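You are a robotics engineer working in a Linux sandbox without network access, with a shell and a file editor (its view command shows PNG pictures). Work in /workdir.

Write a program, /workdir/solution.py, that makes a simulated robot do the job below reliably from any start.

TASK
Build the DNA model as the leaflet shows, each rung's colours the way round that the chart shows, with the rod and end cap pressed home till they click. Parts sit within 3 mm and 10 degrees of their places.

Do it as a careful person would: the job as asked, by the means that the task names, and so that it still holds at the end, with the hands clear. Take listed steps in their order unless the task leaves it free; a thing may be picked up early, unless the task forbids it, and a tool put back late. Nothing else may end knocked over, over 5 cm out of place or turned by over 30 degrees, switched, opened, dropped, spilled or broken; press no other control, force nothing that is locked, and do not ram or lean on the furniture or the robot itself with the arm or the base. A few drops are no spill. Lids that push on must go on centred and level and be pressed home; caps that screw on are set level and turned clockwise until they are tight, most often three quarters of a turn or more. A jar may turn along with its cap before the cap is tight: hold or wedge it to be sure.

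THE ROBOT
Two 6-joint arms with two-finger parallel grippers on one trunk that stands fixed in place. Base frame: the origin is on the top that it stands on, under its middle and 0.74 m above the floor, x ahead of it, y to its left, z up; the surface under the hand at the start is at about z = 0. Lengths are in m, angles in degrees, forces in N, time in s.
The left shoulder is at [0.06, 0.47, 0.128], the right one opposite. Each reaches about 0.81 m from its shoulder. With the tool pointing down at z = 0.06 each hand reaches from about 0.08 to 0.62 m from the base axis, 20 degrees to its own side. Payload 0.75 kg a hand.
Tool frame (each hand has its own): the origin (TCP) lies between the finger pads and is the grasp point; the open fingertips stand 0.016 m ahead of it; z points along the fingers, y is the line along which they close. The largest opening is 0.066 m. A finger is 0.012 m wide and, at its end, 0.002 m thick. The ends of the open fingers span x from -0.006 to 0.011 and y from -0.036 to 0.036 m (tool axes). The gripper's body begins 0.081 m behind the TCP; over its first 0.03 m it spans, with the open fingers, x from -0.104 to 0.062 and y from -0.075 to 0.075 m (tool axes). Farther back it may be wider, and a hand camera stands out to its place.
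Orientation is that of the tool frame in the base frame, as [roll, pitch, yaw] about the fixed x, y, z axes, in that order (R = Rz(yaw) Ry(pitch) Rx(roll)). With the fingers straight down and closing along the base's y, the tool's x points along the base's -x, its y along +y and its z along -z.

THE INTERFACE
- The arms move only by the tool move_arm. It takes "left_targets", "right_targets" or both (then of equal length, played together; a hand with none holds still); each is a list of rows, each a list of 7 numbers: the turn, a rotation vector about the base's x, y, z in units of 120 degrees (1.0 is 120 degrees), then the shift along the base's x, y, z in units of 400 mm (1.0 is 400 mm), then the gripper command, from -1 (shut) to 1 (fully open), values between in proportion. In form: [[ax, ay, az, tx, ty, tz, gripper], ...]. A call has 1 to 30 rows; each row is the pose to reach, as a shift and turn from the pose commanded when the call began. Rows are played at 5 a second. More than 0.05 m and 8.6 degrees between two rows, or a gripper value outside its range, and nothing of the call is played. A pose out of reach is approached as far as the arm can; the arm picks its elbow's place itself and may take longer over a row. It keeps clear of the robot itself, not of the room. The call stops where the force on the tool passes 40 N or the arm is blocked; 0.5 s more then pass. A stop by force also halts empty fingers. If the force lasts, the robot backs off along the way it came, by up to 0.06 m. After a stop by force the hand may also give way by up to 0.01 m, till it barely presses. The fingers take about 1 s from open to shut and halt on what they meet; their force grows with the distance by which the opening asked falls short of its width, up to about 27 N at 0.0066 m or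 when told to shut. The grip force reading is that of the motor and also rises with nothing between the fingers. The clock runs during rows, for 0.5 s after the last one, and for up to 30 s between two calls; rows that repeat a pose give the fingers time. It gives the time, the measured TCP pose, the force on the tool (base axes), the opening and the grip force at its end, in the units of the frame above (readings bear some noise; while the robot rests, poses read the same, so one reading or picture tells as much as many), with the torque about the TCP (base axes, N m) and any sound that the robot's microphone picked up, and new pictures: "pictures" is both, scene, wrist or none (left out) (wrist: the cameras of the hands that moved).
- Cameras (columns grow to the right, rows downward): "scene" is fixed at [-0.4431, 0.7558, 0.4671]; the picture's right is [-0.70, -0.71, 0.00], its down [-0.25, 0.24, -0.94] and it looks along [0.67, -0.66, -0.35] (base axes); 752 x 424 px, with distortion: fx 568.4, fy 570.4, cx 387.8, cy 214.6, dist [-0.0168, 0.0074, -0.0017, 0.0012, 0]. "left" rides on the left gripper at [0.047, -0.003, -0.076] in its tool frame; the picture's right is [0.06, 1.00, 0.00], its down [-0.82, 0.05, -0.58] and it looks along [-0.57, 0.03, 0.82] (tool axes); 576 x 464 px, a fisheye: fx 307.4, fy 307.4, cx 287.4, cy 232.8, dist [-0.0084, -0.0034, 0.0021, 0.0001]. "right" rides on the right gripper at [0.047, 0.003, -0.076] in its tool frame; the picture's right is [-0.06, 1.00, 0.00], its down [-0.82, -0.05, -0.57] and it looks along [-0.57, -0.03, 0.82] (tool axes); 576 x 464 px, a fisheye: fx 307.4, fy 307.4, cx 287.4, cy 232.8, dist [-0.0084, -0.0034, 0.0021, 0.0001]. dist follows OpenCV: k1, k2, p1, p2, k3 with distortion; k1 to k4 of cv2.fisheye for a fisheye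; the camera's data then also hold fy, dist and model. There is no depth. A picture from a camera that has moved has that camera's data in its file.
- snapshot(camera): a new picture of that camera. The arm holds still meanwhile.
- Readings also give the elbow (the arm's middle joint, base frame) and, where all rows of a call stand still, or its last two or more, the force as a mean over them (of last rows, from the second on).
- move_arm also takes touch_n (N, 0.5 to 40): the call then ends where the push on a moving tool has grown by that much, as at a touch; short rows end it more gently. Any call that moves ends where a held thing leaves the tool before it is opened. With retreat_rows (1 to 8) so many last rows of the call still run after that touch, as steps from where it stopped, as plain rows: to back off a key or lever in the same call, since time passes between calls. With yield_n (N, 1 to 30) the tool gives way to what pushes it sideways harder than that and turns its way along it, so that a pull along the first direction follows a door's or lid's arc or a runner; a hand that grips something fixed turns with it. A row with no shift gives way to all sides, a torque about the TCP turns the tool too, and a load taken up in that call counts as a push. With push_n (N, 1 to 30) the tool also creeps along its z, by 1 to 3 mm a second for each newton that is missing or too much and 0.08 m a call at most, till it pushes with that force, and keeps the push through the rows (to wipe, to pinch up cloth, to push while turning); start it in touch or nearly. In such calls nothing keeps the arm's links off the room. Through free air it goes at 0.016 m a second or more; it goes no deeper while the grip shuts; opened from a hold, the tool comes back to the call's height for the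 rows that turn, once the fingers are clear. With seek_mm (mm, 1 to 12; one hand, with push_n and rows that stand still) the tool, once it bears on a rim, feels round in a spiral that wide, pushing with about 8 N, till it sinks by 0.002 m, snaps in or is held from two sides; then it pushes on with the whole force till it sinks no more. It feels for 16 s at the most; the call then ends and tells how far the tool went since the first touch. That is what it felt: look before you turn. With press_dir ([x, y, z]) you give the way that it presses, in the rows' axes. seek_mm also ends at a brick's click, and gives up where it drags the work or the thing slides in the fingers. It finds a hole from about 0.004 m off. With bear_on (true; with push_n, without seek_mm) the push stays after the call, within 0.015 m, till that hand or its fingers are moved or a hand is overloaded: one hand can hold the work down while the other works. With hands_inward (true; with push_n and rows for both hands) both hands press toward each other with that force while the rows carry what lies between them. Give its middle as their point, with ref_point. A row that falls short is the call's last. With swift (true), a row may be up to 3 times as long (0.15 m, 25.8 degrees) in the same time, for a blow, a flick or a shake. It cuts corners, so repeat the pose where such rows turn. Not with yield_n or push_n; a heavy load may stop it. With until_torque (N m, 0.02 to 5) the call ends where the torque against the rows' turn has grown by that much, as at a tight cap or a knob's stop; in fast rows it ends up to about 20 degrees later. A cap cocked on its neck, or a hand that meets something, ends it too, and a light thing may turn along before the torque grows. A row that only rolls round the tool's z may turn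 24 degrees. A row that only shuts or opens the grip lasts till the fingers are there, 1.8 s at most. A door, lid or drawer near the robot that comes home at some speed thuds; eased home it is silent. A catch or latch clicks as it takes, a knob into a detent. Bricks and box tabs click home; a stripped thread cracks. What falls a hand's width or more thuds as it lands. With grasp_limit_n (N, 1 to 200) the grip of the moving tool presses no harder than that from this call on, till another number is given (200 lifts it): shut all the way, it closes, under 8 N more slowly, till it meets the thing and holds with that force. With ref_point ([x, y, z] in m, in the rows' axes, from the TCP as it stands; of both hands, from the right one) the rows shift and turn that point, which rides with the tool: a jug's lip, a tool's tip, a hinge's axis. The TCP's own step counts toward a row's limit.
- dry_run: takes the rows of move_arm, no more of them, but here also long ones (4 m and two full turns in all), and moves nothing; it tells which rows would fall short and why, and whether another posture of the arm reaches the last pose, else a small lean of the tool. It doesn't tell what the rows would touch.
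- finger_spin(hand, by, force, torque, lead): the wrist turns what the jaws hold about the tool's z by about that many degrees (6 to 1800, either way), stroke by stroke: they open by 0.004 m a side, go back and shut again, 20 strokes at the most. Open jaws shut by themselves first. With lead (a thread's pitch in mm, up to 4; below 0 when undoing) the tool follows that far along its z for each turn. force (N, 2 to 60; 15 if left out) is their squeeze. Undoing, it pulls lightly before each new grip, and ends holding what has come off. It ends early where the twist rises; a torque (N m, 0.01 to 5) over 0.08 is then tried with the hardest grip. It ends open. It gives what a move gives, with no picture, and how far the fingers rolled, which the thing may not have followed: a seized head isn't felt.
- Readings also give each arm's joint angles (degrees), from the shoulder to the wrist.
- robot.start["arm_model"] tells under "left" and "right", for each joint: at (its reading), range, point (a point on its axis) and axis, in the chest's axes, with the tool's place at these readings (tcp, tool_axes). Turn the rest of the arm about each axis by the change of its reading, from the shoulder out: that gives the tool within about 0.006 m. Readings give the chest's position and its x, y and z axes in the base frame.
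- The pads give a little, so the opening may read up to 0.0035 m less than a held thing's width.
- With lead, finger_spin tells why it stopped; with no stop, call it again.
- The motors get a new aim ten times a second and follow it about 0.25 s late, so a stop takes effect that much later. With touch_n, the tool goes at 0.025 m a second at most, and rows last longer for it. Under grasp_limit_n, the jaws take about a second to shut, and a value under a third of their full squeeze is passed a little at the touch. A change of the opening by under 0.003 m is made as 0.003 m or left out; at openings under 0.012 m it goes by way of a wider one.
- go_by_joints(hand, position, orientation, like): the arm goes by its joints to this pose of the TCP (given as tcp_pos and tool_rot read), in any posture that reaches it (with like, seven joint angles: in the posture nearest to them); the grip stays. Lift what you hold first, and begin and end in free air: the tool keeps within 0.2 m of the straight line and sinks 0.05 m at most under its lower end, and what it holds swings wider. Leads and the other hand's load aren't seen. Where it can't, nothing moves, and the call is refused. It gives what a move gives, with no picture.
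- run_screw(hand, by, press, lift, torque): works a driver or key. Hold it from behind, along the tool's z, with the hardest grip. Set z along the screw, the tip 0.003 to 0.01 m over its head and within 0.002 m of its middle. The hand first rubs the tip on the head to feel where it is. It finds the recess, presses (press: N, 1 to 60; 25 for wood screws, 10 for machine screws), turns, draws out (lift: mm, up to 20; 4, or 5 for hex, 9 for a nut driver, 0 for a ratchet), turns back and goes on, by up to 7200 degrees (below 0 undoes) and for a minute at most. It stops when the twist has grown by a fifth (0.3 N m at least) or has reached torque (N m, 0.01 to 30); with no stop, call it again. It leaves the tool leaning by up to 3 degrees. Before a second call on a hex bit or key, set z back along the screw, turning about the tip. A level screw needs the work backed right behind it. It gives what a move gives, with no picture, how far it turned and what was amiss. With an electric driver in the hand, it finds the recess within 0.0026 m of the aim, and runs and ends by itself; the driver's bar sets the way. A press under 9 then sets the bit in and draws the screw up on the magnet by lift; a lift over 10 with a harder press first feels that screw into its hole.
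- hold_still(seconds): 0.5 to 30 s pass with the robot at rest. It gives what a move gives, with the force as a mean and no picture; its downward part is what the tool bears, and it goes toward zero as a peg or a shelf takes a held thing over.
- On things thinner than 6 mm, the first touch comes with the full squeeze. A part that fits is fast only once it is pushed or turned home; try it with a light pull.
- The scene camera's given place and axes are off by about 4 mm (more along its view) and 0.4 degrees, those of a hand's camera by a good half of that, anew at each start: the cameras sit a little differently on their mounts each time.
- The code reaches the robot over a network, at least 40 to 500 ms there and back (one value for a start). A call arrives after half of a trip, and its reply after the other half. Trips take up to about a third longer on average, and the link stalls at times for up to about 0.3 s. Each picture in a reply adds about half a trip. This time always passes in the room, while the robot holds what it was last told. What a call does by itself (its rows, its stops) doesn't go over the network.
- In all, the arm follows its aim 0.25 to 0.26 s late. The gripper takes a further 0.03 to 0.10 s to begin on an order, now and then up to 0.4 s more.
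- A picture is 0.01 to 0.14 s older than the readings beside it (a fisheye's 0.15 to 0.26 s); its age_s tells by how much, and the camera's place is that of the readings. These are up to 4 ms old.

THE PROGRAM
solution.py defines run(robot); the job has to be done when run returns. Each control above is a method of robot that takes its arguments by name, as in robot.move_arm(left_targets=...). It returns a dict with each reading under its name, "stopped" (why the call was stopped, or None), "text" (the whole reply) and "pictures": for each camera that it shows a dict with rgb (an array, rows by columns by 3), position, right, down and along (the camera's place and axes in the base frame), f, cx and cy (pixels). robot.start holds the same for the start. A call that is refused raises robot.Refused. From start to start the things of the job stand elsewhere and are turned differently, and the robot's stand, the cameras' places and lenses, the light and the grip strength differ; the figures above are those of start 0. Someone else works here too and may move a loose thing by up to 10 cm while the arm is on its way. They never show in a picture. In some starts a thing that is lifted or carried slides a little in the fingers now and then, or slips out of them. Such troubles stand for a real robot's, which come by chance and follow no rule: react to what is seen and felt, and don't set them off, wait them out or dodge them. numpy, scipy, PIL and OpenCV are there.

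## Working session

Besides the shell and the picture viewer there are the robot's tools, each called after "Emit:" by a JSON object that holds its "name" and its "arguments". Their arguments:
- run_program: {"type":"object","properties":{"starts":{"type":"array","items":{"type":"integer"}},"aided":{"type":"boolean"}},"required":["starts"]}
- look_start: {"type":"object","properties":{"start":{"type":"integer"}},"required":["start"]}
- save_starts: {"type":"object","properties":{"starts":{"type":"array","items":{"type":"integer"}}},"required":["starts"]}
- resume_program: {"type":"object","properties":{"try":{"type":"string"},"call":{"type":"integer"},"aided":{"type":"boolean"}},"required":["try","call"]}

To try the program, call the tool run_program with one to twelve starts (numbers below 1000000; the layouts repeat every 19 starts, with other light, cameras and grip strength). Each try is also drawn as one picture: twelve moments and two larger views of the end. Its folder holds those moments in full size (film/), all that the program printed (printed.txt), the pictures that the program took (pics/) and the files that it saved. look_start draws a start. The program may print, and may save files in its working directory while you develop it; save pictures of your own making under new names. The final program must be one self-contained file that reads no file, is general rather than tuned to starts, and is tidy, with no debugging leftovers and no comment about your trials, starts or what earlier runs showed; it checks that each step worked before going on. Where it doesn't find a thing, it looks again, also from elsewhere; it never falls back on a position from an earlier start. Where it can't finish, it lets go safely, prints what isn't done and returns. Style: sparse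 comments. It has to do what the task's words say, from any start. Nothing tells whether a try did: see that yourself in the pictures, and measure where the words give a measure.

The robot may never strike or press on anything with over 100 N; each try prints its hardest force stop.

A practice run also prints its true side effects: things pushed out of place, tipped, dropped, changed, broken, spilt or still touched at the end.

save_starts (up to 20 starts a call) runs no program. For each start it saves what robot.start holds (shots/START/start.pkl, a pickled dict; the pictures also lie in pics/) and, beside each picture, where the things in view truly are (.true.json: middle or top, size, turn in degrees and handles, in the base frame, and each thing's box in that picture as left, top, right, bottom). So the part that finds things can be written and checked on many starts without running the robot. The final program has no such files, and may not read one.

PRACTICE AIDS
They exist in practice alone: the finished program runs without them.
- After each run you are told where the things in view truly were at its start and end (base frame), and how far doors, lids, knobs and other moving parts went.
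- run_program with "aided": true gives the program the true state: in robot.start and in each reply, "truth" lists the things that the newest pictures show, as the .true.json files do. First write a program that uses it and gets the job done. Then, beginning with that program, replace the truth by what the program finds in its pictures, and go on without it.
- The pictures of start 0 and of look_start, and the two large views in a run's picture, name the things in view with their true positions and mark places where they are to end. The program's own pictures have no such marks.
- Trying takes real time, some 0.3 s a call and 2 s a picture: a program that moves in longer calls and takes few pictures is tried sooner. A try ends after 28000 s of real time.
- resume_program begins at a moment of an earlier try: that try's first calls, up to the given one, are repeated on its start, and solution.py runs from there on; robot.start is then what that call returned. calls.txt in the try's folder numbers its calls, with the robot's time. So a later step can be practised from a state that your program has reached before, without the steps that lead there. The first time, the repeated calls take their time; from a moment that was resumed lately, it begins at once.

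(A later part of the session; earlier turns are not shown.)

```bash
cd /workdir; cat src/a_geom.py src/b_parts.py src/c_vision.py
```

```text
"""Builds the DNA model: name plate, rod, spacer, twelve rungs and end cap."""
from contextlib import suppress
from copy import copy

import cv2
import numpy as np
from scipy import ndimage
from scipy.spatial.transform import Rotation

MM, DEG = 1e-3, np.pi / 180
SIDES = {'left': 1, 'right': -1}


class Trouble(Exception):
    """A step did not work."""


# ---------------------------------------------------------------- poses and kinematics

def rx(a):
    c, s = np.cos(a), np.sin(a)
    return np.array([[1, 0, 0], [0, c, -s], [0, s, c]])


def ry(a):
    c, s = np.cos(a), np.sin(a)
    return np.array([[c, 0, s], [0, 1, 0], [-s, 0, c]])


def rz(a):
    c, s = np.cos(a), np.sin(a)
    return np.array([[c, -s, 0], [s, c, 0], [0, 0, 1]])


def pose(R=np.eye(3), p=(0, 0, 0)):
    T = np.eye(4)
    T[:3, :3], T[:3, 3] = R, p
    return T


def shift(x=0., y=0., z=0.):
    return pose(p=(x, y, z))


def turn(a):
    return pose(rz(a))


def inv(T):
    return pose(T[:3, :3].T, -T[:3, :3].T @ T[:3, 3])


def twist(x):
    return pose(cv2.Rodrigues(np.array(x[3:], float))[0], x[:3])


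def untwist(T):
    return np.r_[T[:3, 3], Rotation.from_matrix(T[:3, :3]).as_rotvec()]


def move(T, P):
    return np.asarray(P) @ T[:3, :3].T + T[:3, 3]


def norm(v):
    return np.linalg.norm(v, axis=-1)


def unit(v):
    return v / np.maximum(norm(v), 1e-12)[..., None]


def wrap(a, period=2 * np.pi):
    return (a + period / 2) % period - period / 2


def yaw(T):
    return np.arctan2(T[1, 0], T[0, 0])


def tilt(T):
    return np.arccos(min(T[2, 2], 1))


def level(T):
    return pose(rz(yaw(T)), T[:3, 3])


def apart(A, B):
    return norm(A[:3, 3] - B[:3, 3]), np.arccos(np.clip(((A[:3, :3] * B[:3, :3]).sum() - 1) / 2, -1, 1))


def between(A, B, f):
    R = Rotation.from_rotvec(untwist(B @ inv(A))[3:] * f).as_matrix()
    return pose(R @ A[:3, :3], A[:3, 3] + f * (B[:3, 3] - A[:3, 3]))


def hand(heading, pitch, p, camera_up=True):
    """Tool pose that points along the heading and so far below level, closing level."""
    R = rz(heading) @ ry(pitch + np.pi / 2)
    return pose(R @ rz(np.pi) if camera_up else R, p)


UPPER_ARM, FOREARM, WRIST = np.array([.05955, 0, .3]), .3, .1997
Q_LOW = np.array([-170, -95, 20, -170, 12, -171]) * DEG
Q_HIGH = np.array([170, 67, 164, 170, 122, 171]) * DEG


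def shoulder(side):
    return np.array([.06, .47 * SIDES[side], .128])


def chain(side, q):
    """Joint places, joint axes and tool pose."""
    R1 = rz(q[0])
    R2 = R1 @ ry(q[1])
    R3 = R2 @ ry(q[2])
    R5 = R3 @ rz(q[3]) @ ry(q[4])
    top = shoulder(side)
    elbow = top + R2 @ UPPER_ARM
    wrist = elbow + R3[:, 2] * FOREARM
    places = np.array([top, top, elbow, wrist, wrist, wrist])
    axes = np.array([R1[:, 2], R2[:, 1], R3[:, 1], R3[:, 2], R5[:, 1], R5[:, 2]])
    return places, axes, pose(R5 @ rz(q[5]), wrist + R5[:, 2] * WRIST)


def fk(side, q):
    return chain(side, q)[2]


def ik(side, T):
    """Elbow-up joint angles; a pose beyond reach gives a stretched elbow."""
    w = T[:3, 3] - T[:3, 2] * WRIST - shoulder(side)
    upper, crank = norm(UPPER_ARM), np.arctan2(UPPER_ARM[0], UPPER_ARM[2])
    bend = np.arccos(np.clip((w @ w - upper ** 2 - FOREARM ** 2) / (2 * upper * FOREARM), -1, 1))
    q0, q2 = np.arctan2(w[1], w[0]), bend + crank
    q1 = np.arctan2(norm(w[:2]), w[2]) - np.arctan2(FOREARM * np.sin(bend), upper + FOREARM * np.cos(bend)) - crank
    M = (rz(q0) @ ry(q1 + q2)).T @ T[:3, :3]
    return np.array([q0, q1, q2, np.arctan2(M[1, 2], M[0, 2]), np.arccos(np.clip(M[2, 2], -1, 1)),
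                     np.arctan2(M[2, 1], -M[2, 0])])


def from_base(q):
    """How much nearer to its own arm's base the robot lets the hand come."""
    w = move(fk('left', q), [(0, s * y, z) for s in (1, -1) for y, z in ((.025, 0), (.05, -.09))]) - shoulder('left')
    return norm(np.c_[w[:, :2], np.maximum(w[:, 2], 0)]).min() - .13


def leeway(q):
    """The room that is left in the joints, as an angle."""
    return min(np.minimum(q - Q_LOW, Q_HIGH - q).min(), 8 * from_base(q))


def gravity(side, q):
    """Rough torque of the arm's own weight on each joint."""
    places, axes, T = chain(side, q)
    centres = np.array([(places[1] + places[2]) / 2, (places[2] + places[3]) / 2, move(T, (-.01, 0, -.12))])
    weights = np.array([8., 7, 8]) * (np.arange(3) >= np.array([0, 0, 1, 2, 2, 2])[:, None])
    arm = weights @ centres - weights.sum(1)[:, None] * places
    return axes[:, 1] * arm[:, 0] - axes[:, 0] * arm[:, 1]


class Geometry:
    """Where tool and camera truly are for given readings: joint offsets, sag and the camera's mount."""

    def __init__(self, side, mount):
        self.side, self.nominal = side, mount
        self.guess = np.r_[[0] * 6, 0, .05 * DEG, .25 * DEG, .5 * DEG, [0] * 6]
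        self.spread = np.r_[np.array([1, 1, 1, 3, 2, 3, .1, .2, .5, .6]) * DEG, 2 * MM, 2 * MM, 4 * MM, [.3 * DEG] * 3]
        self.x = self.guess.copy()

    def error(self, q, x):
        return x[:6] + np.r_[0, x[6:10], 0] * gravity(self.side, q)

    def true(self, q):
        return q + self.error(q, self.x)

    def read(self, q):
        return q - self.error(q - self.x[:6], self.x)

    def mount(self):
        return self.nominal @ twist(self.x[10:])

    def camera(self, q, change=0):
        x = self.x + change
        return fk(self.side, q + self.error(q, x)) @ self.nominal @ twist(x[10:])


# ---------------------------------------------------------------- the parts

# The chart, lowest rung first: its kind, and where its red or yellow end points on the foot.
CHART = [('red', 0), ('red', 216), ('yellow', 72), ('yellow', 288), ('yellow', 324), ('red', 180),
         ('yellow', 216), ('red', 72), ('red', 108), ('yellow', 144), ('yellow', 0), ('red', 36)]
PAIRS = {'red': 'green', 'yellow': 'blue'}

# Colours relative to the table's.
TINT = dict(red=(.88, .24, .25), green=(.22, .58, .33), blue=(.22, .36, .95), yellow=(1.08, .87, .15),
            hub=(.62, .64, .78), hole=(.1, .1, .12), white=(1.1, 1.1, 1.2), dark=(.26, .27, .32),
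            foot=(.32, .46, .63), orange=(1, .44, .14), steel=(.75, .77, .9), wood=(.85, .62, .42),
            slab=(.6, .43, .28), brass=(.9, .72, .3), card=(1.1, 1.1, 1.25), shade=(.17, .18, .21))


def solids(*items):
    """Boxes (two corners), upright cylinders (radius, bottom, top) and balls (centre, radius), given in mm."""
    return [(form, np.array(size) * MM, tint) for form, size, tint in items]


def rung_shape(kind):
    shape = solids(('cylinder', (14, 0, 16), 'hub'), ('cylinder', (5.3, 16, 16.01), 'hole'))
    for s, tint in ((1, kind), (-1, PAIRS[kind])):
        lo, hi = sorted((s * 11, s * 44))
        shape += solids(('box', (lo, -8.8, 1, hi, 8.8, 13.3), tint), ('ball', (s * 50, 0, 8, 8), 'white'),
                        ('ball', (s * 47.55, s * 15.5, 16, 6.9), 'dark'))
    return shape


SHAPES = dict(
    red=rung_shape('red'), yellow=rung_shape('yellow'),
    foot=solids(('box', (-75.3, -55.3, 0, 75.3, 55.3, 8), 'foot'), ('cylinder', (30, 8, 17.6), 'foot'),
                ('cylinder', (14, 17.6, 28), 'foot'), ('cylinder', (4.5, 28, 28.01), 'hole'),
                ('box', (-39, -51.7, 8, 39, -41.5, 19.3), 'foot'), ('box', (-36, -48.8, 19.3, 36, -44.3, 19.31), 'hole')),
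    spacer=solids(('cylinder', (14, 0, 16), 'dark'), ('cylinder', (5.3, 16, 16.01), 'hole')),
    cap=solids(('cylinder', (12, 0, 22), 'orange')),
    holder=solids(('box', (-75, -30, 0, 75, 30, 5), 'slab'), ('box', (-70, -25, 5, 70, 25, 26.3), 'wood'),
                  ('box', (-65, -4, 26.3, 9, 4, 34), 'wood')),
    plate=solids(('box', (-35, -1.5, 0, 35, 1.5, 34), 'card')),
    rod=solids(('cylinder', (3.9, 1, 18), 'brass'), ('cylinder', (5, 18, 243), 'steel')))
TEETH = solids(*[('box', (s * 10 - h, -h, 16, s * 10 + h, h, top), tint) for s in (1, -1)
                 for h, top, tint in ((2.7, 18.2, 'shade'), (1.4, 20, 'dark'))])
TEETH_TURN = 126 * DEG
LOOSE, ROUND = ('red', 'yellow', 'spacer', 'cap'), ('spacer', 'cap', 'rod')
IN_HOLDER = dict(plate=shift(-28 * MM, 0, 26 * MM), rod=shift(45 * MM, 0, 8 * MM))
ON_FOOT = dict(plate=shift(0, -46.5 * MM, 11 * MM), rod=shift(z=12 * MM), spacer=turn(-36 * DEG) @ shift(z=30 * MM),
               cap=shift(z=243 * MM))
FIRST_RUNG, RISE, ROD_TOP = 46 * MM, 16 * MM, 255 * MM


class Thing:
    def __init__(self, kind, T):
        self.kind, self.T, self.shape = kind, T, SHAPES[kind]

    @property
    def p(self):
        return self.T[:3, 3]


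def hit(form, size, eye, rays):
    """Distance along each ray to a solid, and how much the face that it meets is lit from above."""
    with np.errstate(all='ignore'):
        if form == 'ball':
            w = eye - size[:3]
            b = rays @ w
            near = -b - np.sqrt(b * b - w @ w + size[3] ** 2)
            return np.where(near > 0, near, np.inf), np.full(len(rays), .6)
        if form == 'box':
            a, b = (size[:3] - eye) / rays, (size[3:] - eye) / rays
            enter = np.minimum(a, b)
            near, far, flat = enter.max(1), np.maximum(a, b).min(1), enter.argmax(1) == 2
        else:
            A, B = (rays[:, :2] ** 2).sum(1), rays[:, :2] @ eye[:2]
            root = np.sqrt(B * B - A * (eye[:2] @ eye[:2] - size[0] ** 2))
            a, b = (size[1] - eye[2]) / rays[:, 2], (size[2] - eye[2]) / rays[:, 2]
            near = np.maximum((-B - root) / A, np.minimum(a, b))
            far = np.minimum((-B + root) / A, np.maximum(a, b))
            flat = np.minimum(a, b) > (-B - root) / A
        return np.where((near <= far) & (near > 0), near, np.inf), (flat & (rays[:, 2] < 0)) * 1.


def cast(things, eye, rays):
    """Depth and expected colour along rays from one point."""
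    depth, colour = np.full(len(rays), np.inf), np.ones((len(rays), 3))
    for thing in things:
        w = thing.p - eye
        some = np.flatnonzero(w @ w - (rays @ w) ** 2 < (.25 if thing.kind == 'rod' else .1) ** 2)
        if not len(some):
            continue
        own_eye, own_rays = -w @ thing.T[:3, :3], rays[some] @ thing.T[:3, :3]
        for form, size, tint in thing.shape:
            t, lit = hit(form, size, own_eye, own_rays)
            front = t < depth[some]
            depth[some[front]] = t[front]
            colour[some[front]] = np.array(TINT[tint]) * (.6 + .4 * lit[front, None])
    return depth, colour


def outline(shape, eye):
    """Points on the edges of a shape as seen from the eye, with their directions."""
    points, ways = [], []
    X, Y, Z = np.eye(3)

    def line(a, b, upright=False):
        length = norm(b - a) / MM
        n = int(np.clip(length / 2.5, 3, 90 if upright else 36)) if length > 1 else 0
        points.append(a + (b - a) * ((np.arange(n) + 1) / (n + 1))[:, None])
        ways.append(np.tile(unit(b - a), (n, 1)))

    def ring(centre, u, v, radius, n):
        a = np.arange(n)[:, None] * 2 * np.pi / n
        points.append(centre + radius * (u * np.cos(a) + v * np.sin(a)))
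        ways.append(v * np.cos(a) - u * np.sin(a))

    for form, size, tint in shape:
        if tint == 'white':
            continue
        if form == 'ball':
            w = eye - size[:3]
            k, u = size[3] ** 2 / (w @ w), unit(np.cross(w, (.1, .2, 1)))
            ring(size[:3] + k * w, u, unit(np.cross(w, u)), size[3] * np.sqrt(1 - k), 20)
        elif form == 'cylinder':
            for z in size[2:] if tint == 'hole' else size[1:]:
                ring(z * Z, X, Y, size[0], 20 if size[0] < 8 * MM else 36)
            for s in (1, -1):
                a = np.arctan2(eye[1], eye[0]) + s * np.arccos(min(1, size[0] / norm(eye[:2])))
                p = size[0] * (X * np.cos(a) + Y * np.sin(a))
                line(p + size[1] * Z, p + size[2] * Z, True)
        else:
            corners = size.reshape(2, 3)
            for i, j, k in np.ndindex(3, 2, 2):
                a = corners[np.roll((0, j, k), i), range(3)]
                if tint != 'hole' or a[2] == size[5]:
                    line(a, a + np.eye(3)[i] * (size[i + 3] - size[i]))
    return np.vstack(points), np.vstack(ways)


# ---------------------------------------------------------------- pictures

# Corners of one finger's hull, y from its inner face.
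FINGER = np.array([(s * x, y, z) for s in (1, -1) for x, y, z in (
    (5.3, 0, 16), (5.3, 2, 16), (23, 20, -34), (29, 1, -52), (31, 20, -56), (24, 2, -90), (24, 20, -90))]) * MM
FINGER[:, 0] += 2.6 * MM
CIRCLE = np.array([(np.cos(a), np.sin(a), 0) for a in np.arange(16) * np.pi / 8])


def picture_pose(picture):
    u, _, v = np.linalg.svd(np.array([picture['right'], picture['down'], picture['along']]).T)
    return pose(u @ v, picture['position'])


class View:
    """A hand camera's picture with its place."""

    def __init__(self, picture, geometry, opening):
        self.geometry, self.opening = geometry, opening
        self.q = ik(geometry.side, picture_pose(picture) @ inv(geometry.nominal))
        self.play = np.zeros(6)
        self.focal = np.array([picture['f'], picture['fy']])
        self.centre, self.lens = np.array([picture['cx'], picture['cy']]), np.array(picture['dist'])
        self.rgb = picture['rgb'].astype(np.float32)
        self.linear = (self.rgb / 255) ** 2.2
        self.prepare()

    def prepare(self):
        self.T = self.geometry.camera(self.q) @ twist(self.play)
        self.free = self.open_area()
        self.table = self.table_colour()
        self.masks = self.colour_masks()

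    @property
    def eye(self):
        return self.T[:3, 3]

    def stretch(self, t):
        return np.polyval(np.r_[self.lens[3::-1], 1], t * t)

    def pixel(self, Q):
        r = np.maximum(norm(Q[..., :2]), 1e-12)
        t = np.arctan2(r, Q[..., 2])
        return self.centre + self.focal * Q[..., :2] * (t * self.stretch(t) / r)[..., None]

    def project(self, P):
        return self.pixel(move(inv(self.T), P))

    def ray(self, uv):
        x = (np.asarray(uv, float) - self.centre) / self.focal
        t = r = np.maximum(norm(x), 1e-9)
        for _ in range(3):
            t = r / self.stretch(t)
        return np.concatenate([x * (np.sin(t) / r)[..., None], np.cos(t)[..., None]], -1) @ self.T[:3, :3].T

    def on_level(self, uv, z):
        d = self.ray(uv)
        return self.eye + d * ((z - self.eye[2]) / np.minimum(d[..., 2], -1e-3))[..., None]

    @staticmethod
    def sample(image, uv):
        grid = np.asarray(uv, np.float32).reshape(-1, uv.shape[-2], 2)
        return cv2.remap(image, grid, None, cv2.INTER_LINEAR).reshape(uv.shape[:-1] + image.shape[2:])

    def shows(self, P):
        return self.sample(self.free, self.project(P)) > .99

    def open_area(self):
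        """The part of the picture that the fingers leave free."""
        rows, cols = np.indices(self.rgb.shape[:2])
        fingers = np.zeros(rows.shape, np.uint8)
        f = np.linspace(0, 1, 12)[:, None, None, None]
        for s in (1, -1):
            Q = move(inv(self.geometry.mount()), (FINGER + (0, self.opening / 2, 0)) * (1, s, 1))
            uv = self.pixel(Q[:, None] * f + Q * (1 - f)).reshape(-1, 2)
            cv2.fillConvexPoly(fingers, cv2.convexHull(np.round(uv).astype(np.int32)), 1)
        free = (fingers == 0) & (np.hypot(cols - self.centre[0], rows - self.centre[1]) < 328) & (rows < 440)
        return cv2.erode(free.astype(np.float32), np.ones((7, 7)), borderValue=0)

    def table_colour(self):
        uv = np.mgrid[4:self.rgb.shape[1]:8, 4:self.rgb.shape[0]:8].reshape(2, -1).T
        uv = uv[self.free[uv[:, 1], uv[:, 0]] > 0]
        P, colours = self.on_level(uv, 0), self.rgb[uv[:, 1], uv[:, 0]]
        inside = (np.abs(P[:, 0] - .24) < .19) & (np.abs(P[:, 1]) < .55)
        colours = colours[inside] if inside.sum() > 60 else colours
        return np.median(colours[colours[:, 1] >= np.percentile(colours[:, 1], 40)], 0)

    def colour_masks(self):
        soft = cv2.GaussianBlur(self.rgb, (0, 0), .8) / (self.table * np.float32([.97, 1, 1.12]))
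        h, s, v = cv2.split(cv2.cvtColor(soft, cv2.COLOR_RGB2HSV))
        found = dict(red=(s > .28) & ((h < 12) | (h > 340)), green=(s > .2) & (h > 105) & (h < 160),
                     blue=(s > .28) & (h > 213) & (h < 245), yellow=(s > .42) & (h > 39) & (h < 60),
                     foot=(s > .14) & (h > 185) & (h < 213) & (v < .85), dark=(v < .58) & (s < .22),
                     orange=(s > .36) & (h > 13) & (h < 28), wood=(s > .3) & (h > 26) & (h < 38),
                     bare=(s > .08) & (s < .26) & (h > 36) & (h < 62) & (v > .55))
        return {name: mask.astype(np.uint8) * (self.free > 0) for name, mask in found.items()}

    def share(self, colour, P):
        """How many of the points in sight have a colour; None where most are out of sight."""
        seen = self.shows(P)
        return self.sample(self.masks[colour], self.project(P))[seen].mean() if seen.mean() > .6 else None

    def blobs(self, colour, z, least, most):
        """Whole patches of a colour within a range of areas (square mm): outline at height z and middle pixel."""
        inner = cv2.erode(self.free, np.ones((3, 3)))
        for contour in cv2.findContours(self.masks[colour], cv2.RETR_EXTERNAL, cv2.CHAIN_APPROX_NONE)[0]:
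            uv, moments = contour[:, 0], cv2.moments(cv2.convexHull(contour))
            if moments['m00'] > 25 and inner[uv[:, 1], uv[:, 0]].mean() > .9:
                rim = self.on_level(uv, z)[:, :2].astype(np.float32)
                if least < cv2.contourArea(cv2.convexHull(rim)) / MM ** 2 < most:
                    yield rim, np.array([moments['m10'], moments['m01']]) / moments['m00']

    def spot(self):
        """Loose parts on the table, roughly placed, each with points of it and their pixels."""
        found = []
        for kind, other in PAIRS.items():
            ends = [[uv for _, uv in self.blobs(c, 9 * MM, 230, 1300)] for c in (kind, other)]
            for pair in (np.array([u, v]) for u in ends[0] for v in ends[1]):
                A, B = self.on_level(pair, 9 * MM)
                T = pose(rz(np.arctan2(*(A - B)[1::-1])), (A + B) / 2 * (1, 1, 0))
                if 46 * MM < norm(A - B) < 66 * MM and self.has_beads(T, norm(A - B) / (56 * MM)):
                    found.append((Thing(kind, T), np.array([(28, 0, 9), (-28, 0, 9)]) * MM, pair))
        for kind, colour, z, least, most in (('spacer', 'dark', 8, 500, 1250), ('cap', 'orange', 11, 330, 1150)):
            for rim, uv in self.blobs(colour, z * MM, least, most):
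                p, (width, length) = self.on_level(uv, z * MM), np.sort(cv2.minAreaRect(rim)[1])
                solid = cv2.contourArea(rim) > .85 * cv2.contourArea(cv2.convexHull(rim))
                alone = (self.share('bare', p + CIRCLE * (length / 2 + 6 * MM)) or 0) > .5
                if solid and alone and width > 20 * MM and length < 1.8 * width:
                    found.append((Thing(kind, shift(*p[:2])), np.array([(0, 0, z * MM)]), uv[None]))
        return [f for f in found if -.1 < f[0].p[0] < .62 and abs(f[0].p[1]) < .65]

    def has_beads(self, T, scale):
        """Tells a real rung from a printed one or a chance pair by its hole and dark beads."""
        beads = (move(T, np.array([s * 47.5 * scale, s * 15.5 * scale, 16]) * MM + 3 * MM * CIRCLE) for s in (1, -1))
        shares = [share for share in (self.share('dark', bead) for bead in beads) if share is not None]
        return min(shares, default=0) > .25 and (self.share('dark', move(T, (0, 0, .014) + .004 * CIRCLE)) or 0) > .1

    def lacks(self, thing):
        """Whether a loose part's place is in plain sight and the part is not there."""
        marks = {'spacer': [('dark', 0)], 'cap': [('orange', 0)]}.get(thing.kind) or [(thing.kind, 28), (PAIRS[thing.kind], -28)]
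        spots = [(colour, move(thing.T, np.array([x, 0, 11]) * MM + 6 * MM * CIRCLE)) for colour, x in marks]
        return any((self.share('bare', P) or 0) > .6 for _, P in spots)

    def edges(self, thing, scene, reach):
        """Matches a thing's outline: its points, their normals and pixels in the picture, weights, number sought."""
        P, ways = outline(thing.shape, move(inv(thing.T), self.eye))
        W = move(thing.T, P)
        uv = self.project(W)
        t = unit(self.project(move(thing.T, P + 1e-4 * ways)) - uv)
        n = t[:, ::-1] * (1, -1)
        rays = self.ray(uv + np.array([0, 1.2, -1.2, 2.8, -2.8])[:, None, None] * n).reshape(-1, 3)
        depth, colour = cast(scene, self.eye, rays)
        colour = colour.reshape(5, -1, 3)
        step = (colour[1] - colour[2]) * self.table
        size = norm(step)
        good = (depth[:len(P)] > norm(W - self.eye) - 1.2 * MM) & (size > .07 * norm(self.table)) & self.shows(W)
        good &= norm(colour[1] - colour[3]) + norm(colour[2] - colour[4]) < .05
        P, uv, t, n, step, size = (a[good] for a in (P, uv, t, n, step, size))
        if not len(P):
            return P, n, uv, size, 0

        def profile(image, s):
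            across = uv[:, None] + n[:, None] * s[..., None]
            return sum(self.sample(image, across + k * t[:, None]) for k in (-1, 0, 1)) / 3

        s = np.arange(-reach - 1.5, reach + 1.6, .5)
        values = profile(self.rgb, s)
        slope, s = values[:, 4:] - values[:, :-4], s[2:-2]
        g = np.einsum('nsc,nc->ns', slope, unit(step))
        g *= np.clip(g / (norm(slope) + 1e-6), 0, 1) ** 2
        peaks = (g[:, 1:-1] >= g[:, :-2]) & (g[:, 1:-1] >= g[:, 2:])
        score = np.minimum(g[:, 1:-1], .6 * size[:, None]) * (1 - .5 * (s[1:-1] / reach) ** 2) * peaks
        best = score.argmax(1) + 1
        a, b, c = (g[np.arange(len(P)), best + k] for k in (-1, 0, 1))
        offset = s[best] + np.clip(.25 * (a - c) / np.minimum(a - 2 * b + c, -1e-6), -.5, .5)
        # Blur acts on light, not on pixel values: the edge lies where the light is halfway.
        light = profile(self.linear, offset[:, None] + np.linspace(-2.5, 2.5, 11))
        light -= light[:, :2].mean(1, keepdims=True)
        span = light[:, -2:].mean(1)
        risen = np.einsum('nsc,nc->n', light[:, 1:-1], span) / 9 / (norm(span) ** 2 + 1e-9)
        offset += np.clip((.5 - risen) * 4.5, -1, 1)
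        found = uv + n * offset[:, None]
        good = (score.max(1) > 0) & (b > np.maximum(.15 * size, 3)) & (self.sample(self.free, found) > .5)
        return P[good], n[good], found[good], np.clip(b / 25, .3, 1)[good], len(P)

    def misfit(self, T, P, n, found):
        """Pixel errors of points on a thing at T, and their slopes for a small motion in the camera's frame."""
        Q = move(inv(self.T) @ T, P)
        uv = self.pixel(Q)
        g = ((self.pixel(Q + 1e-6 * np.eye(3)[:, None]) - uv) * n).sum(-1).T / 1e-6
        return ((uv - found) * n).sum(1), np.c_[g, np.cross(Q, g)]


def carry_over(T):
    """Turns a small motion in a thing's frame into one in the frame that T is given in."""
    R = T[:3, :3]
    return np.block([[R, np.cross(T[:3, 3], R.T).T], [np.zeros((3, 3)), R]])


def put(group, T):
    """Moves things as one body so that the first comes to T."""
    motion = T @ np.linalg.inv(group[0].T)
    for thing in group:
        thing.T = motion @ thing.T


def fit(views, group, scene, spread, reaches=(10, 7, 4, 2.5, 2), frame=None):
    """Moves things as one body onto their outlines. Gives the share of edges that match, and their number."""
    lead, scene = group[0], [t for t in scene if t not in group] + group
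    start = frame = lead.T if frame is None else frame
    within = inv(frame) @ lead.T
    prior = np.diag((spread * np.r_[[1] * 5, .001 if lead.kind in ROUND else 1]) ** -2)
    for reach in reaches:
        links = [(v, t, *v.edges(t, scene, reach)) for v in views for t in group if t.kind != 'rod' or t is lead]
        for _ in range(4):
            H, b, matched = prior.copy(), prior @ untwist(inv(start) @ frame), 0
            for view, thing, P, n, found, weight, _ in links:
                r, J = view.misfit(thing.T, P, n, found)
                J = J @ carry_over(inv(view.T) @ frame)
                weight = weight / (1 + (r / (.2 * reach + .3)) ** 2)
                H, b = H + J.T @ (J * weight[:, None]), b + J.T @ (weight * r)
                matched += int((np.abs(r) < 1.2).sum())
            frame = frame @ twist(-np.linalg.solve(H, b))
            put(group, frame @ within)
    return matched / max(sum(link[-1] for link in links), 1), matched


def find_teeth(view, spacer, scene):
    """Turns the spacer to where its two teeth show. Tells whether they show clearly."""
    P = np.dstack([*np.mgrid[-13:13.1:.4, -13:13.1:.4], np.full((66, 66), 16)]) * MM
    ring, P = np.abs(norm(P[..., :2]) - 9.7 * MM) < 3.1 * MM, move(spacer.T, P)
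    rays = unit(P - view.eye).reshape(-1, 3)
    ring &= cast([t for t in scene if t is not spacer], view.eye, rays)[0].reshape(ring.shape) > norm(P - view.eye)

    def detail(image):
        soft = [cv2.GaussianBlur(image * ring, (0, 0), s) / (cv2.GaussianBlur(ring * 1., (0, 0), s) + 1e-9) for s in (1, 6)]
        return unit((soft[0] - soft[1])[ring])

    seen = detail(np.log(view.sample(view.rgb, view.project(P)).mean(2) + 5.))
    model, angles, scores = Thing('spacer', spacer.T), np.arange(-90, 90, 2) * DEG, []
    model.shape = model.shape[:1] + TEETH
    for a in angles:
        model.T = spacer.T @ turn(a + TEETH_TURN)
        scores.append(seen @ detail(cast([model], view.eye, rays)[1][:, 1].reshape(ring.shape)))
    k = np.argmax(scores)
    clear = scores[k] > np.roll(scores, -k)[12:-11].max() + .12
    print('   teeth', round(angles[k] / DEG), round(scores[k], 2), round(np.roll(scores, -k)[12:-11].max(), 2)) #dbg
    if clear:
        spacer.T = spacer.T @ turn(angles[k])
    return clear


def find_top(view, top, scene):
    """How far the rod's upper end is from a point, by contrast of any kind along its outline; None if unseen."""
    Z, a = np.array([0, 0, 1]), np.arctan2(*(view.eye - top)[1::-1])
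    ring, drop = CIRCLE @ rz(a).T, np.linspace(4, 44, 12)[:, None] * MM * Z
    flanks = [rz(a + s * np.arccos(5 * MM / norm((view.eye - top)[:2])))[:, 0] * 5 * MM - drop for s in (1, -1)]
    P = top + np.vstack([2.95 * MM * ring, 5 * MM * ring[4:13] - 2.2 * MM * Z, *flanks])
    ways = np.vstack([np.cross(ring, Z), np.cross(ring[4:13], Z), [Z] * 24])
    weight = view.shows(P) * (cast(scene, view.eye, unit(P - view.eye))[0] > norm(P - view.eye))
    weight = weight * np.repeat((1, 1.5, .7), (16, 9, 24))
    t = unit(view.project(P + 1e-4 * ways) - view.project(P))
    offsets = np.mgrid[-7:7.1:.25, -7:7.1:.25, :1].reshape(3, -1).T * MM
    uv, soft = view.project(P + offsets[:, None]), cv2.GaussianBlur(view.rgb, (0, 0), .6)
    across, along = (norm(view.sample(soft, uv + d) - view.sample(soft, uv - d)) for d in (t[:, ::-1] * (1, -1), t))
    edge = np.maximum(across - along, 0)
    score = edge / (edge + .07 * norm(view.table)) @ weight / max(weight.sum(), 25)
    score = cv2.GaussianBlur(score.reshape(57, 57), (0, 0), 1).ravel()
    best = offsets[score.argmax()]
    rival = score[norm(offsets - best) > 2 * MM].max()
    print('   top', (best / MM)[:2], round(score.max(), 2), round(rival, 2), (weight > 0).sum()) #dbg
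    return best if score.max() > max(.25, 1.25 * rival) else None
```

```bash
cd /workdir; cat src/d_calib.py src/e_room.py
```

```text
# ---------------------------------------------------------------- self-calibration

PLAY = np.r_[[.3 * MM] * 3, [.08 * DEG] * 3]


def adjust(links, softness, steps=3):
    """Fits the arms' geometry and the things' places on the table to matched points in many views."""
    views, things = (list(dict.fromkeys(link[k] for link in links)) for k in (0, 1))
    geometries = list(dict.fromkeys(view.geometry for view in views))
    sizes = [16] * len(geometries) + [6] * len(views) + [3] * len(things)
    slots = dict(zip(geometries + views + things, np.split(np.arange(sum(sizes)), np.cumsum(sizes))))
    prior = np.concatenate([g.spread for g in geometries] + [PLAY] * len(views) + [(.1, .1, 1)] * len(things)) ** -2
    for _ in range(steps):
        state = np.concatenate([g.x - g.guess for g in geometries] + [v.play for v in views] + [np.zeros(3 * len(things))])
        H, b = np.diag(prior), prior * state
        slopes = {}
        for view in views:
            C = view.geometry.camera(view.q)
            slopes[view] = np.array([untwist(inv(view.geometry.camera(view.q, d)) @ C) for d in np.eye(16) * 1e-5]).T / 1e-5
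        for view, thing, P, n, found, weight in links:
            r, J = view.misfit(thing.T, P, n, found)
            J = np.c_[J @ slopes[view], -J, J @ carry_over(inv(view.T) @ thing.T)[:, (0, 1, 5)]]
            weight = weight / (1 + (r / softness) ** 2)
            at = np.r_[slots[view.geometry], slots[view], slots[thing]]
            H[np.ix_(at, at)] += J.T @ (J * weight[:, None])
            b[at] += J.T @ (weight * r)
        x = -np.linalg.solve(H, b)
        for geometry in geometries:
            geometry.x = geometry.x + x[slots[geometry]]
        for view in views:
            view.play = view.play + x[slots[view]]
            view.T = view.geometry.camera(view.q) @ twist(view.play)
        for thing in things:
            dx, dy, da = x[slots[thing]]
            thing.T = thing.T @ pose(rz(da), (dx, dy, 0))


def alike(a, b, distance, angle=15 * DEG):
    """Whether two sightings may be one thing."""
    turned = abs(wrap(yaw(a.T) - yaw(b.T), 2 * np.pi if a.kind in PAIRS else np.pi))
    return a.kind == b.kind and norm(a.p - b.p) < distance and (turned < angle or a.kind in ('spacer', 'cap'))


def pair_up(new, known, motions, distance):
    """Of several motions takes the one that lays most new things on known ones, and gives those pairs."""
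    best, best_score = {}, 0
    for M, cost in motions:
        pairs, score = {}, -cost
        for thing in new:
            moved = Thing(thing.kind, M @ thing.T)
            near = [k for k in known if alike(moved, k, distance)]
            if near:
                pairs[thing] = min(near, key=lambda k: norm(k.p - moved.p))
                score += 1 - .5 * norm(pairs[thing].p - moved.p) / distance
        if score > best_score:
            best, best_score = pairs, score
    return best


def chart_one_side(views):
    """Strings one arm's views together by the things that they share."""
    things, links = [], []
    for view in views:
        view.prepare()
        sightings = view.spot()
        new = [s[0] for s in sightings]
        steps = [k.p - t.p for t in new for k in things if alike(t, k, .05)] + [np.zeros(3)]
        pairs = pair_up(new, things, [(shift(*d), norm(d) / .07) for d in steps], .022)
        for thing, P, uv in sightings:
            if thing not in pairs:
                things.append(thing)
            weight = np.full(2 * len(P), .3 if thing.kind in PAIRS else .03)
            links.append((view, pairs.get(thing, thing), P.repeat(2, 0), np.tile(np.eye(2), (len(P), 1)), uv.repeat(2, 0), weight))
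        for softness in (20, 4) if links else ():
            adjust(links, softness, 2)
    return links


def find_mount(views):
    """Places a camera on its hand by the corners of the open fingertips."""
    view, geometry = views[0], views[0].geometry
    light = np.max([v.linear[..., 1] / (v.table[1] / 255) ** 2.2 for v in views], 0)
    tips = move(inv(geometry.nominal), [(8 * MM, s * view.opening / 2, 16 * MM) for s in (-1, 1)])
    corners = []
    for s, guess in zip((-1, 1), view.pixel(tips)):
        grid = guess + np.mgrid[-24:24:.25, -24:24:.25].transpose(1, 2, 0)
        patch = view.sample(light, grid)
        dark = grid[patch < np.percentile(patch, (3, 60)).mean()]
        reach = dark @ (-s * .6, -.8)
        corners.append(dark[reach > reach.max() - .3].mean(0))
    x = np.zeros(3)
    for _ in range(4):
        error = (view.pixel(tips - x) - corners).ravel()
        slope = np.array([(view.pixel(tips - x - d) - corners).ravel() - error for d in np.eye(3) * 1e-5]).T / 1e-5
        x -= np.linalg.lstsq(slope, error, rcond=None)[0]
    if np.abs(error).max() < 1.5 and norm(x) < 12 * MM:
        geometry.guess[10:13] = geometry.x[10:13] = x
        geometry.spread[10:13] = .5 * MM


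def calibrate_roughly(views):
    """Finds both arms' geometry from where the parts appear in the survey pictures. Gives the parts."""
    left, right = (chart_one_side([v for v in views if v.geometry.side == side]) for side in SIDES)
    if not left or not right:
        raise Trouble('no parts in sight')

    def swing(side, a):
        return shift(*shoulder(side)) @ turn(a) @ shift(*-shoulder(side))

    angles = np.arange(-6, 6.1, 1.5) * DEG
    motions = [(swing('left', -a) @ swing('right', b), np.hypot(a, b) * 5) for a in angles for b in angles]
    pairs = pair_up(*(list(dict.fromkeys(link[1] for link in links)) for links in (right, left)), motions, .02)
    links = left + [(view, pairs.get(thing, thing), *rest) for view, thing, *rest in right]
    for softness in (40, 10, 3):
        adjust(links, softness)
    things = []
    for _, thing, *_ in links:
        if not any(alike(thing, other, .02) for other in things):
            things.append(thing)
    for view in views:
        view.prepare()
    return things


def calibrate_finely(views, things):
    for reach in (5, 3, 2):
        links = []
        for view in views:
            for thing in things:
                if thing.kind in (*PAIRS, 'foot') and norm(thing.p - view.eye) < .48 and view.shows(move(thing.T, SPAN)).any():
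                    *match, sought = view.edges(thing, things, reach)
                    r = view.misfit(thing.T, *match[:3])[0]
                    if (np.abs(r) < .6 * reach).sum() > max(.5 * sought, 12):
                        links.append((view, thing, *match[:3], match[3] * min(1, 30 / len(r)) ** .5))
        adjust(links, .15 * reach + .3)
    print('calibration', len(links), np.median(np.abs(np.concatenate([l[0].misfit(l[1].T, *l[2:5])[0] for l in links])))) #dbg


SPAN = np.array([(-40, 0, 10), (0, 0, 10), (40, 0, 10)]) * MM


# ---------------------------------------------------------------- the map of the table

CELL, CORNER, CELLS = 4 * MM, np.array([-.3, -.8]), (300, 400)
GRID = np.dstack([*(np.indices(CELLS) * CELL + CORNER[:, None, None]), np.zeros(CELLS)])

# How far a fit may shift and turn a thing from where it is expected, in its own axes.
UNSURE = np.r_[10 * MM, 10 * MM, .3 * MM, .1 * DEG, .1 * DEG, 10 * DEG]
STANDING = np.r_[10 * MM, 10 * MM, 1 * MM, .1 * DEG, .1 * DEG, 10 * DEG]


def cell(P):
    index = np.clip(np.rint((P[..., :2] - CORNER) / CELL).astype(int), 0, np.array(CELLS) - 1)
    return index[..., 0], index[..., 1]


def disc(radius):
    return cv2.getStructuringElement(cv2.MORPH_ELLIPSE, (2 * round(radius / CELL) + 1,) * 2)


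def mosaic(views, colour, z):
    """Seen from above: how often each cell shows a colour at height z, and whether it was in sight."""
    total, weight = np.zeros(CELLS), np.zeros(CELLS)
    for view in views:
        P = GRID + (0, 0, z)
        uv = view.project(P)
        w = unit(view.eye - P)[..., 2] ** 8
        total += w * view.sample(view.masks[colour], uv)
        weight += w * view.sample(view.free, uv)
    return total / (weight + 1e-9), weight > .01


def relief(things):
    heights, tops = np.zeros(CELLS, np.float32), []
    for thing in things:
        for form, size, _ in thing.shape:
            if form == 'box':
                P = size.reshape(2, 3)[np.array(list(np.ndindex(2, 2, 2))), range(3)]
            elif form == 'ball':
                P = size[:3] + size[3] * (CIRCLE + (0, 0, 1))
            else:
                P = np.vstack([size[0] * CIRCLE + (0, 0, z) for z in size[1:]])
            tops.append(move(thing.T, P))
    for P in sorted(tops, key=lambda P: P[:, 2].max()):
        cv2.fillConvexPoly(heights, cv2.convexHull(np.array(cell(P), np.int32).T[:, ::-1].copy()), float(P[:, 2].max()))
    return heights


def robot_relief():
    """The arms' bases, and the mast that leans back from the origin."""
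    x, y = GRID[..., 0], GRID[..., 1]
    bases, mast = np.hypot(x - .06, np.abs(y) - .47), np.hypot(x, y)
    parts = ((bases < .11, .02), (bases < .07, .17), (mast < .053, .045), (mast < .046, .07), (mast < .035, .105),
             ((np.abs(y) < .022) & (x < .02), .1 + 3 * (.02 - x)))
    return np.max([where * height for where, height in parts], 0).astype(np.float32)


class Room:
    """What is known of the table and the things on it."""

    def __init__(self):
        self.things, self.model, self.stored = [], [], []
        self.table, self.fixed = np.ones(CELLS, bool), np.zeros(CELLS, np.float32)

    def of(self, *kinds):
        return [t for t in self.things if t.kind in kinds and t not in self.model]

    def find_ground(self, views):
        """Finds the bare table, and from it the boards that lean behind it and the wall."""
        x, y = GRID[..., 0], GRID[..., 1]
        share, seen = mosaic(views, 'bare', 0)
        bare = cv2.morphologyEx((share > .5).astype(np.uint8), cv2.MORPH_OPEN, disc(8 * MM))
        bare[(x < .38) & (cv2.dilate(relief(self.things), disc(12 * MM)) > 0)] = 1
        bare = cv2.morphologyEx(bare, cv2.MORPH_CLOSE, disc(40 * MM))
        labels = ndimage.label(bare)[0]
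        self.table = ndimage.binary_fill_holes(labels == np.bincount(labels[labels > 0]).argmax())
        edge = ndimage.minimum_filter1d(np.where(~self.table & (x > .38), x, 1).min(0), 7)
        self.fixed = np.clip(1.4 * (x - edge + CELL), 0, .27).astype(np.float32)
        self.fixed[y < np.median(np.where(self.table, y, 0).min(1)[(x[:, 0] > .2) & (x[:, 0] < .45)]) - CELL] = 1
        self.fixed = np.maximum(self.fixed, robot_relief())

    def heights(self, margin, skip=()):
        return cv2.dilate(np.maximum(self.fixed, relief(t for t in self.things if t not in skip)), disc(margin))

    def locate(self, kind, views):
        """Finds the foot or the holder by its colour, and carries along what stands in it."""
        colour, z, half, group = dict(foot=('foot', 8 * MM, (75 * MM, 55 * MM), self.model),
                                      holder=('wood', 18 * MM, (73 * MM, 28 * MM), self.stored))[kind]
        (own, _), (bare, _) = mosaic(views, colour, z), mosaic(views, 'bare', z)
        own, bare = (own * self.table).astype(np.float32), bare.astype(np.float32)
        offsets, best = np.mgrid[-28:29, -28:29].transpose(1, 2, 0) * CELL, (0, None)
        for a in np.arange(0, 180, 3) * DEG:
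            beyond = (np.abs(offsets @ rz(a)[:2, :2]) - half).max(-1)
            inside, around = np.float32(beyond < 0), np.float32((beyond >= 0) & (beyond < 12 * MM))
            score = (cv2.filter2D(own, -1, inside - around) + cv2.filter2D(bare, -1, .3 * around - inside)) / inside.sum()
            if score.max() > best[0]:
                best = score.max(), pose(rz(a), GRID[np.unravel_index(score.argmax(), CELLS)])
        print('locate', kind, round(float(best[0]), 2)) #dbg
        if best[0] < .4:
            return False
        if not group:
            group += [Thing(kind, np.eye(4))] + [Thing(k, T) for k, T in IN_HOLDER.items() if kind == 'holder']
            self.things += group
        near = sorted(views, key=lambda v: norm(v.eye - best[1][:3, 3]) + 1 - v.shows(move(best[1], SPAN)).mean())[:3]
        trials = []
        for a in (0, np.pi):
            put(group, best[1] @ turn(a))
            trials.append((*fit(near, group, self.things, UNSURE, (8, 5, 3, 2)), group[0].T))
        share, _, T = max(trials, key=lambda trial: trial[0])
        print('  ways', [t[:2] for t in trials]) #dbg
        put(group, pose(rz(yaw(T)), T[:3, 3] * (1, 1, 0)))
        return share > .5

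    def refit(self, view, group, spread, least=.5, **how):
        """Fits things that are known roughly; leaves them as they were if the picture does not bear them out."""
        before = group[0].T
        share, count = fit([view], group, self.things, spread, **how)
        show(view, group[0], share, count, before) #dbg
        if share < least or count < 12:
            put(group, before)
        return share >= least and count >= 12

    def hidden(self, view, P):
        return (cast(self.model + self.stored, view.eye, unit(P - view.eye))[0] < norm(P - view.eye)).any()

    def update(self, view):
        """Forgets loose parts that have gone, and notes those that are new or have moved."""
        self.things = [t for t in self.things if t in self.model or t.kind not in LOOSE or t.p[2] > .01
                       or norm(t.p - view.eye) > .45 or not view.lacks(t)]
        for thing, _, _ in view.spot():
            if not self.table[cell(thing.p)] or norm(thing.p - view.eye) > .48 or self.hidden(view, move(thing.T, SPAN / 3)):
                continue
            if any(alike(thing, known, 5 * MM, 5 * DEG) for known in self.things):
                continue
            same = [t for t in self.of(*LOOSE) if t.p[2] < .01 and norm(t.p - thing.p) < 22 * MM]
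            share, count = fit([view], [thing], [t for t in self.things if t not in same], UNSURE, (6, 3, 2))
            if share > .6 and count > 20:
                print('   new' if not same else '   moved', thing.kind, thing.p.round(3), round(share, 2), count, (same[0].p - thing.p).round(3) if same else '') #dbg
                if same and same[0].kind == thing.kind:
                    same[0].T = shift(*thing.p - same[0].p) @ same[0].T if thing.kind in ROUND else thing.T
                else:
                    self.things = [t for t in self.things if t not in same] + [thing]
```

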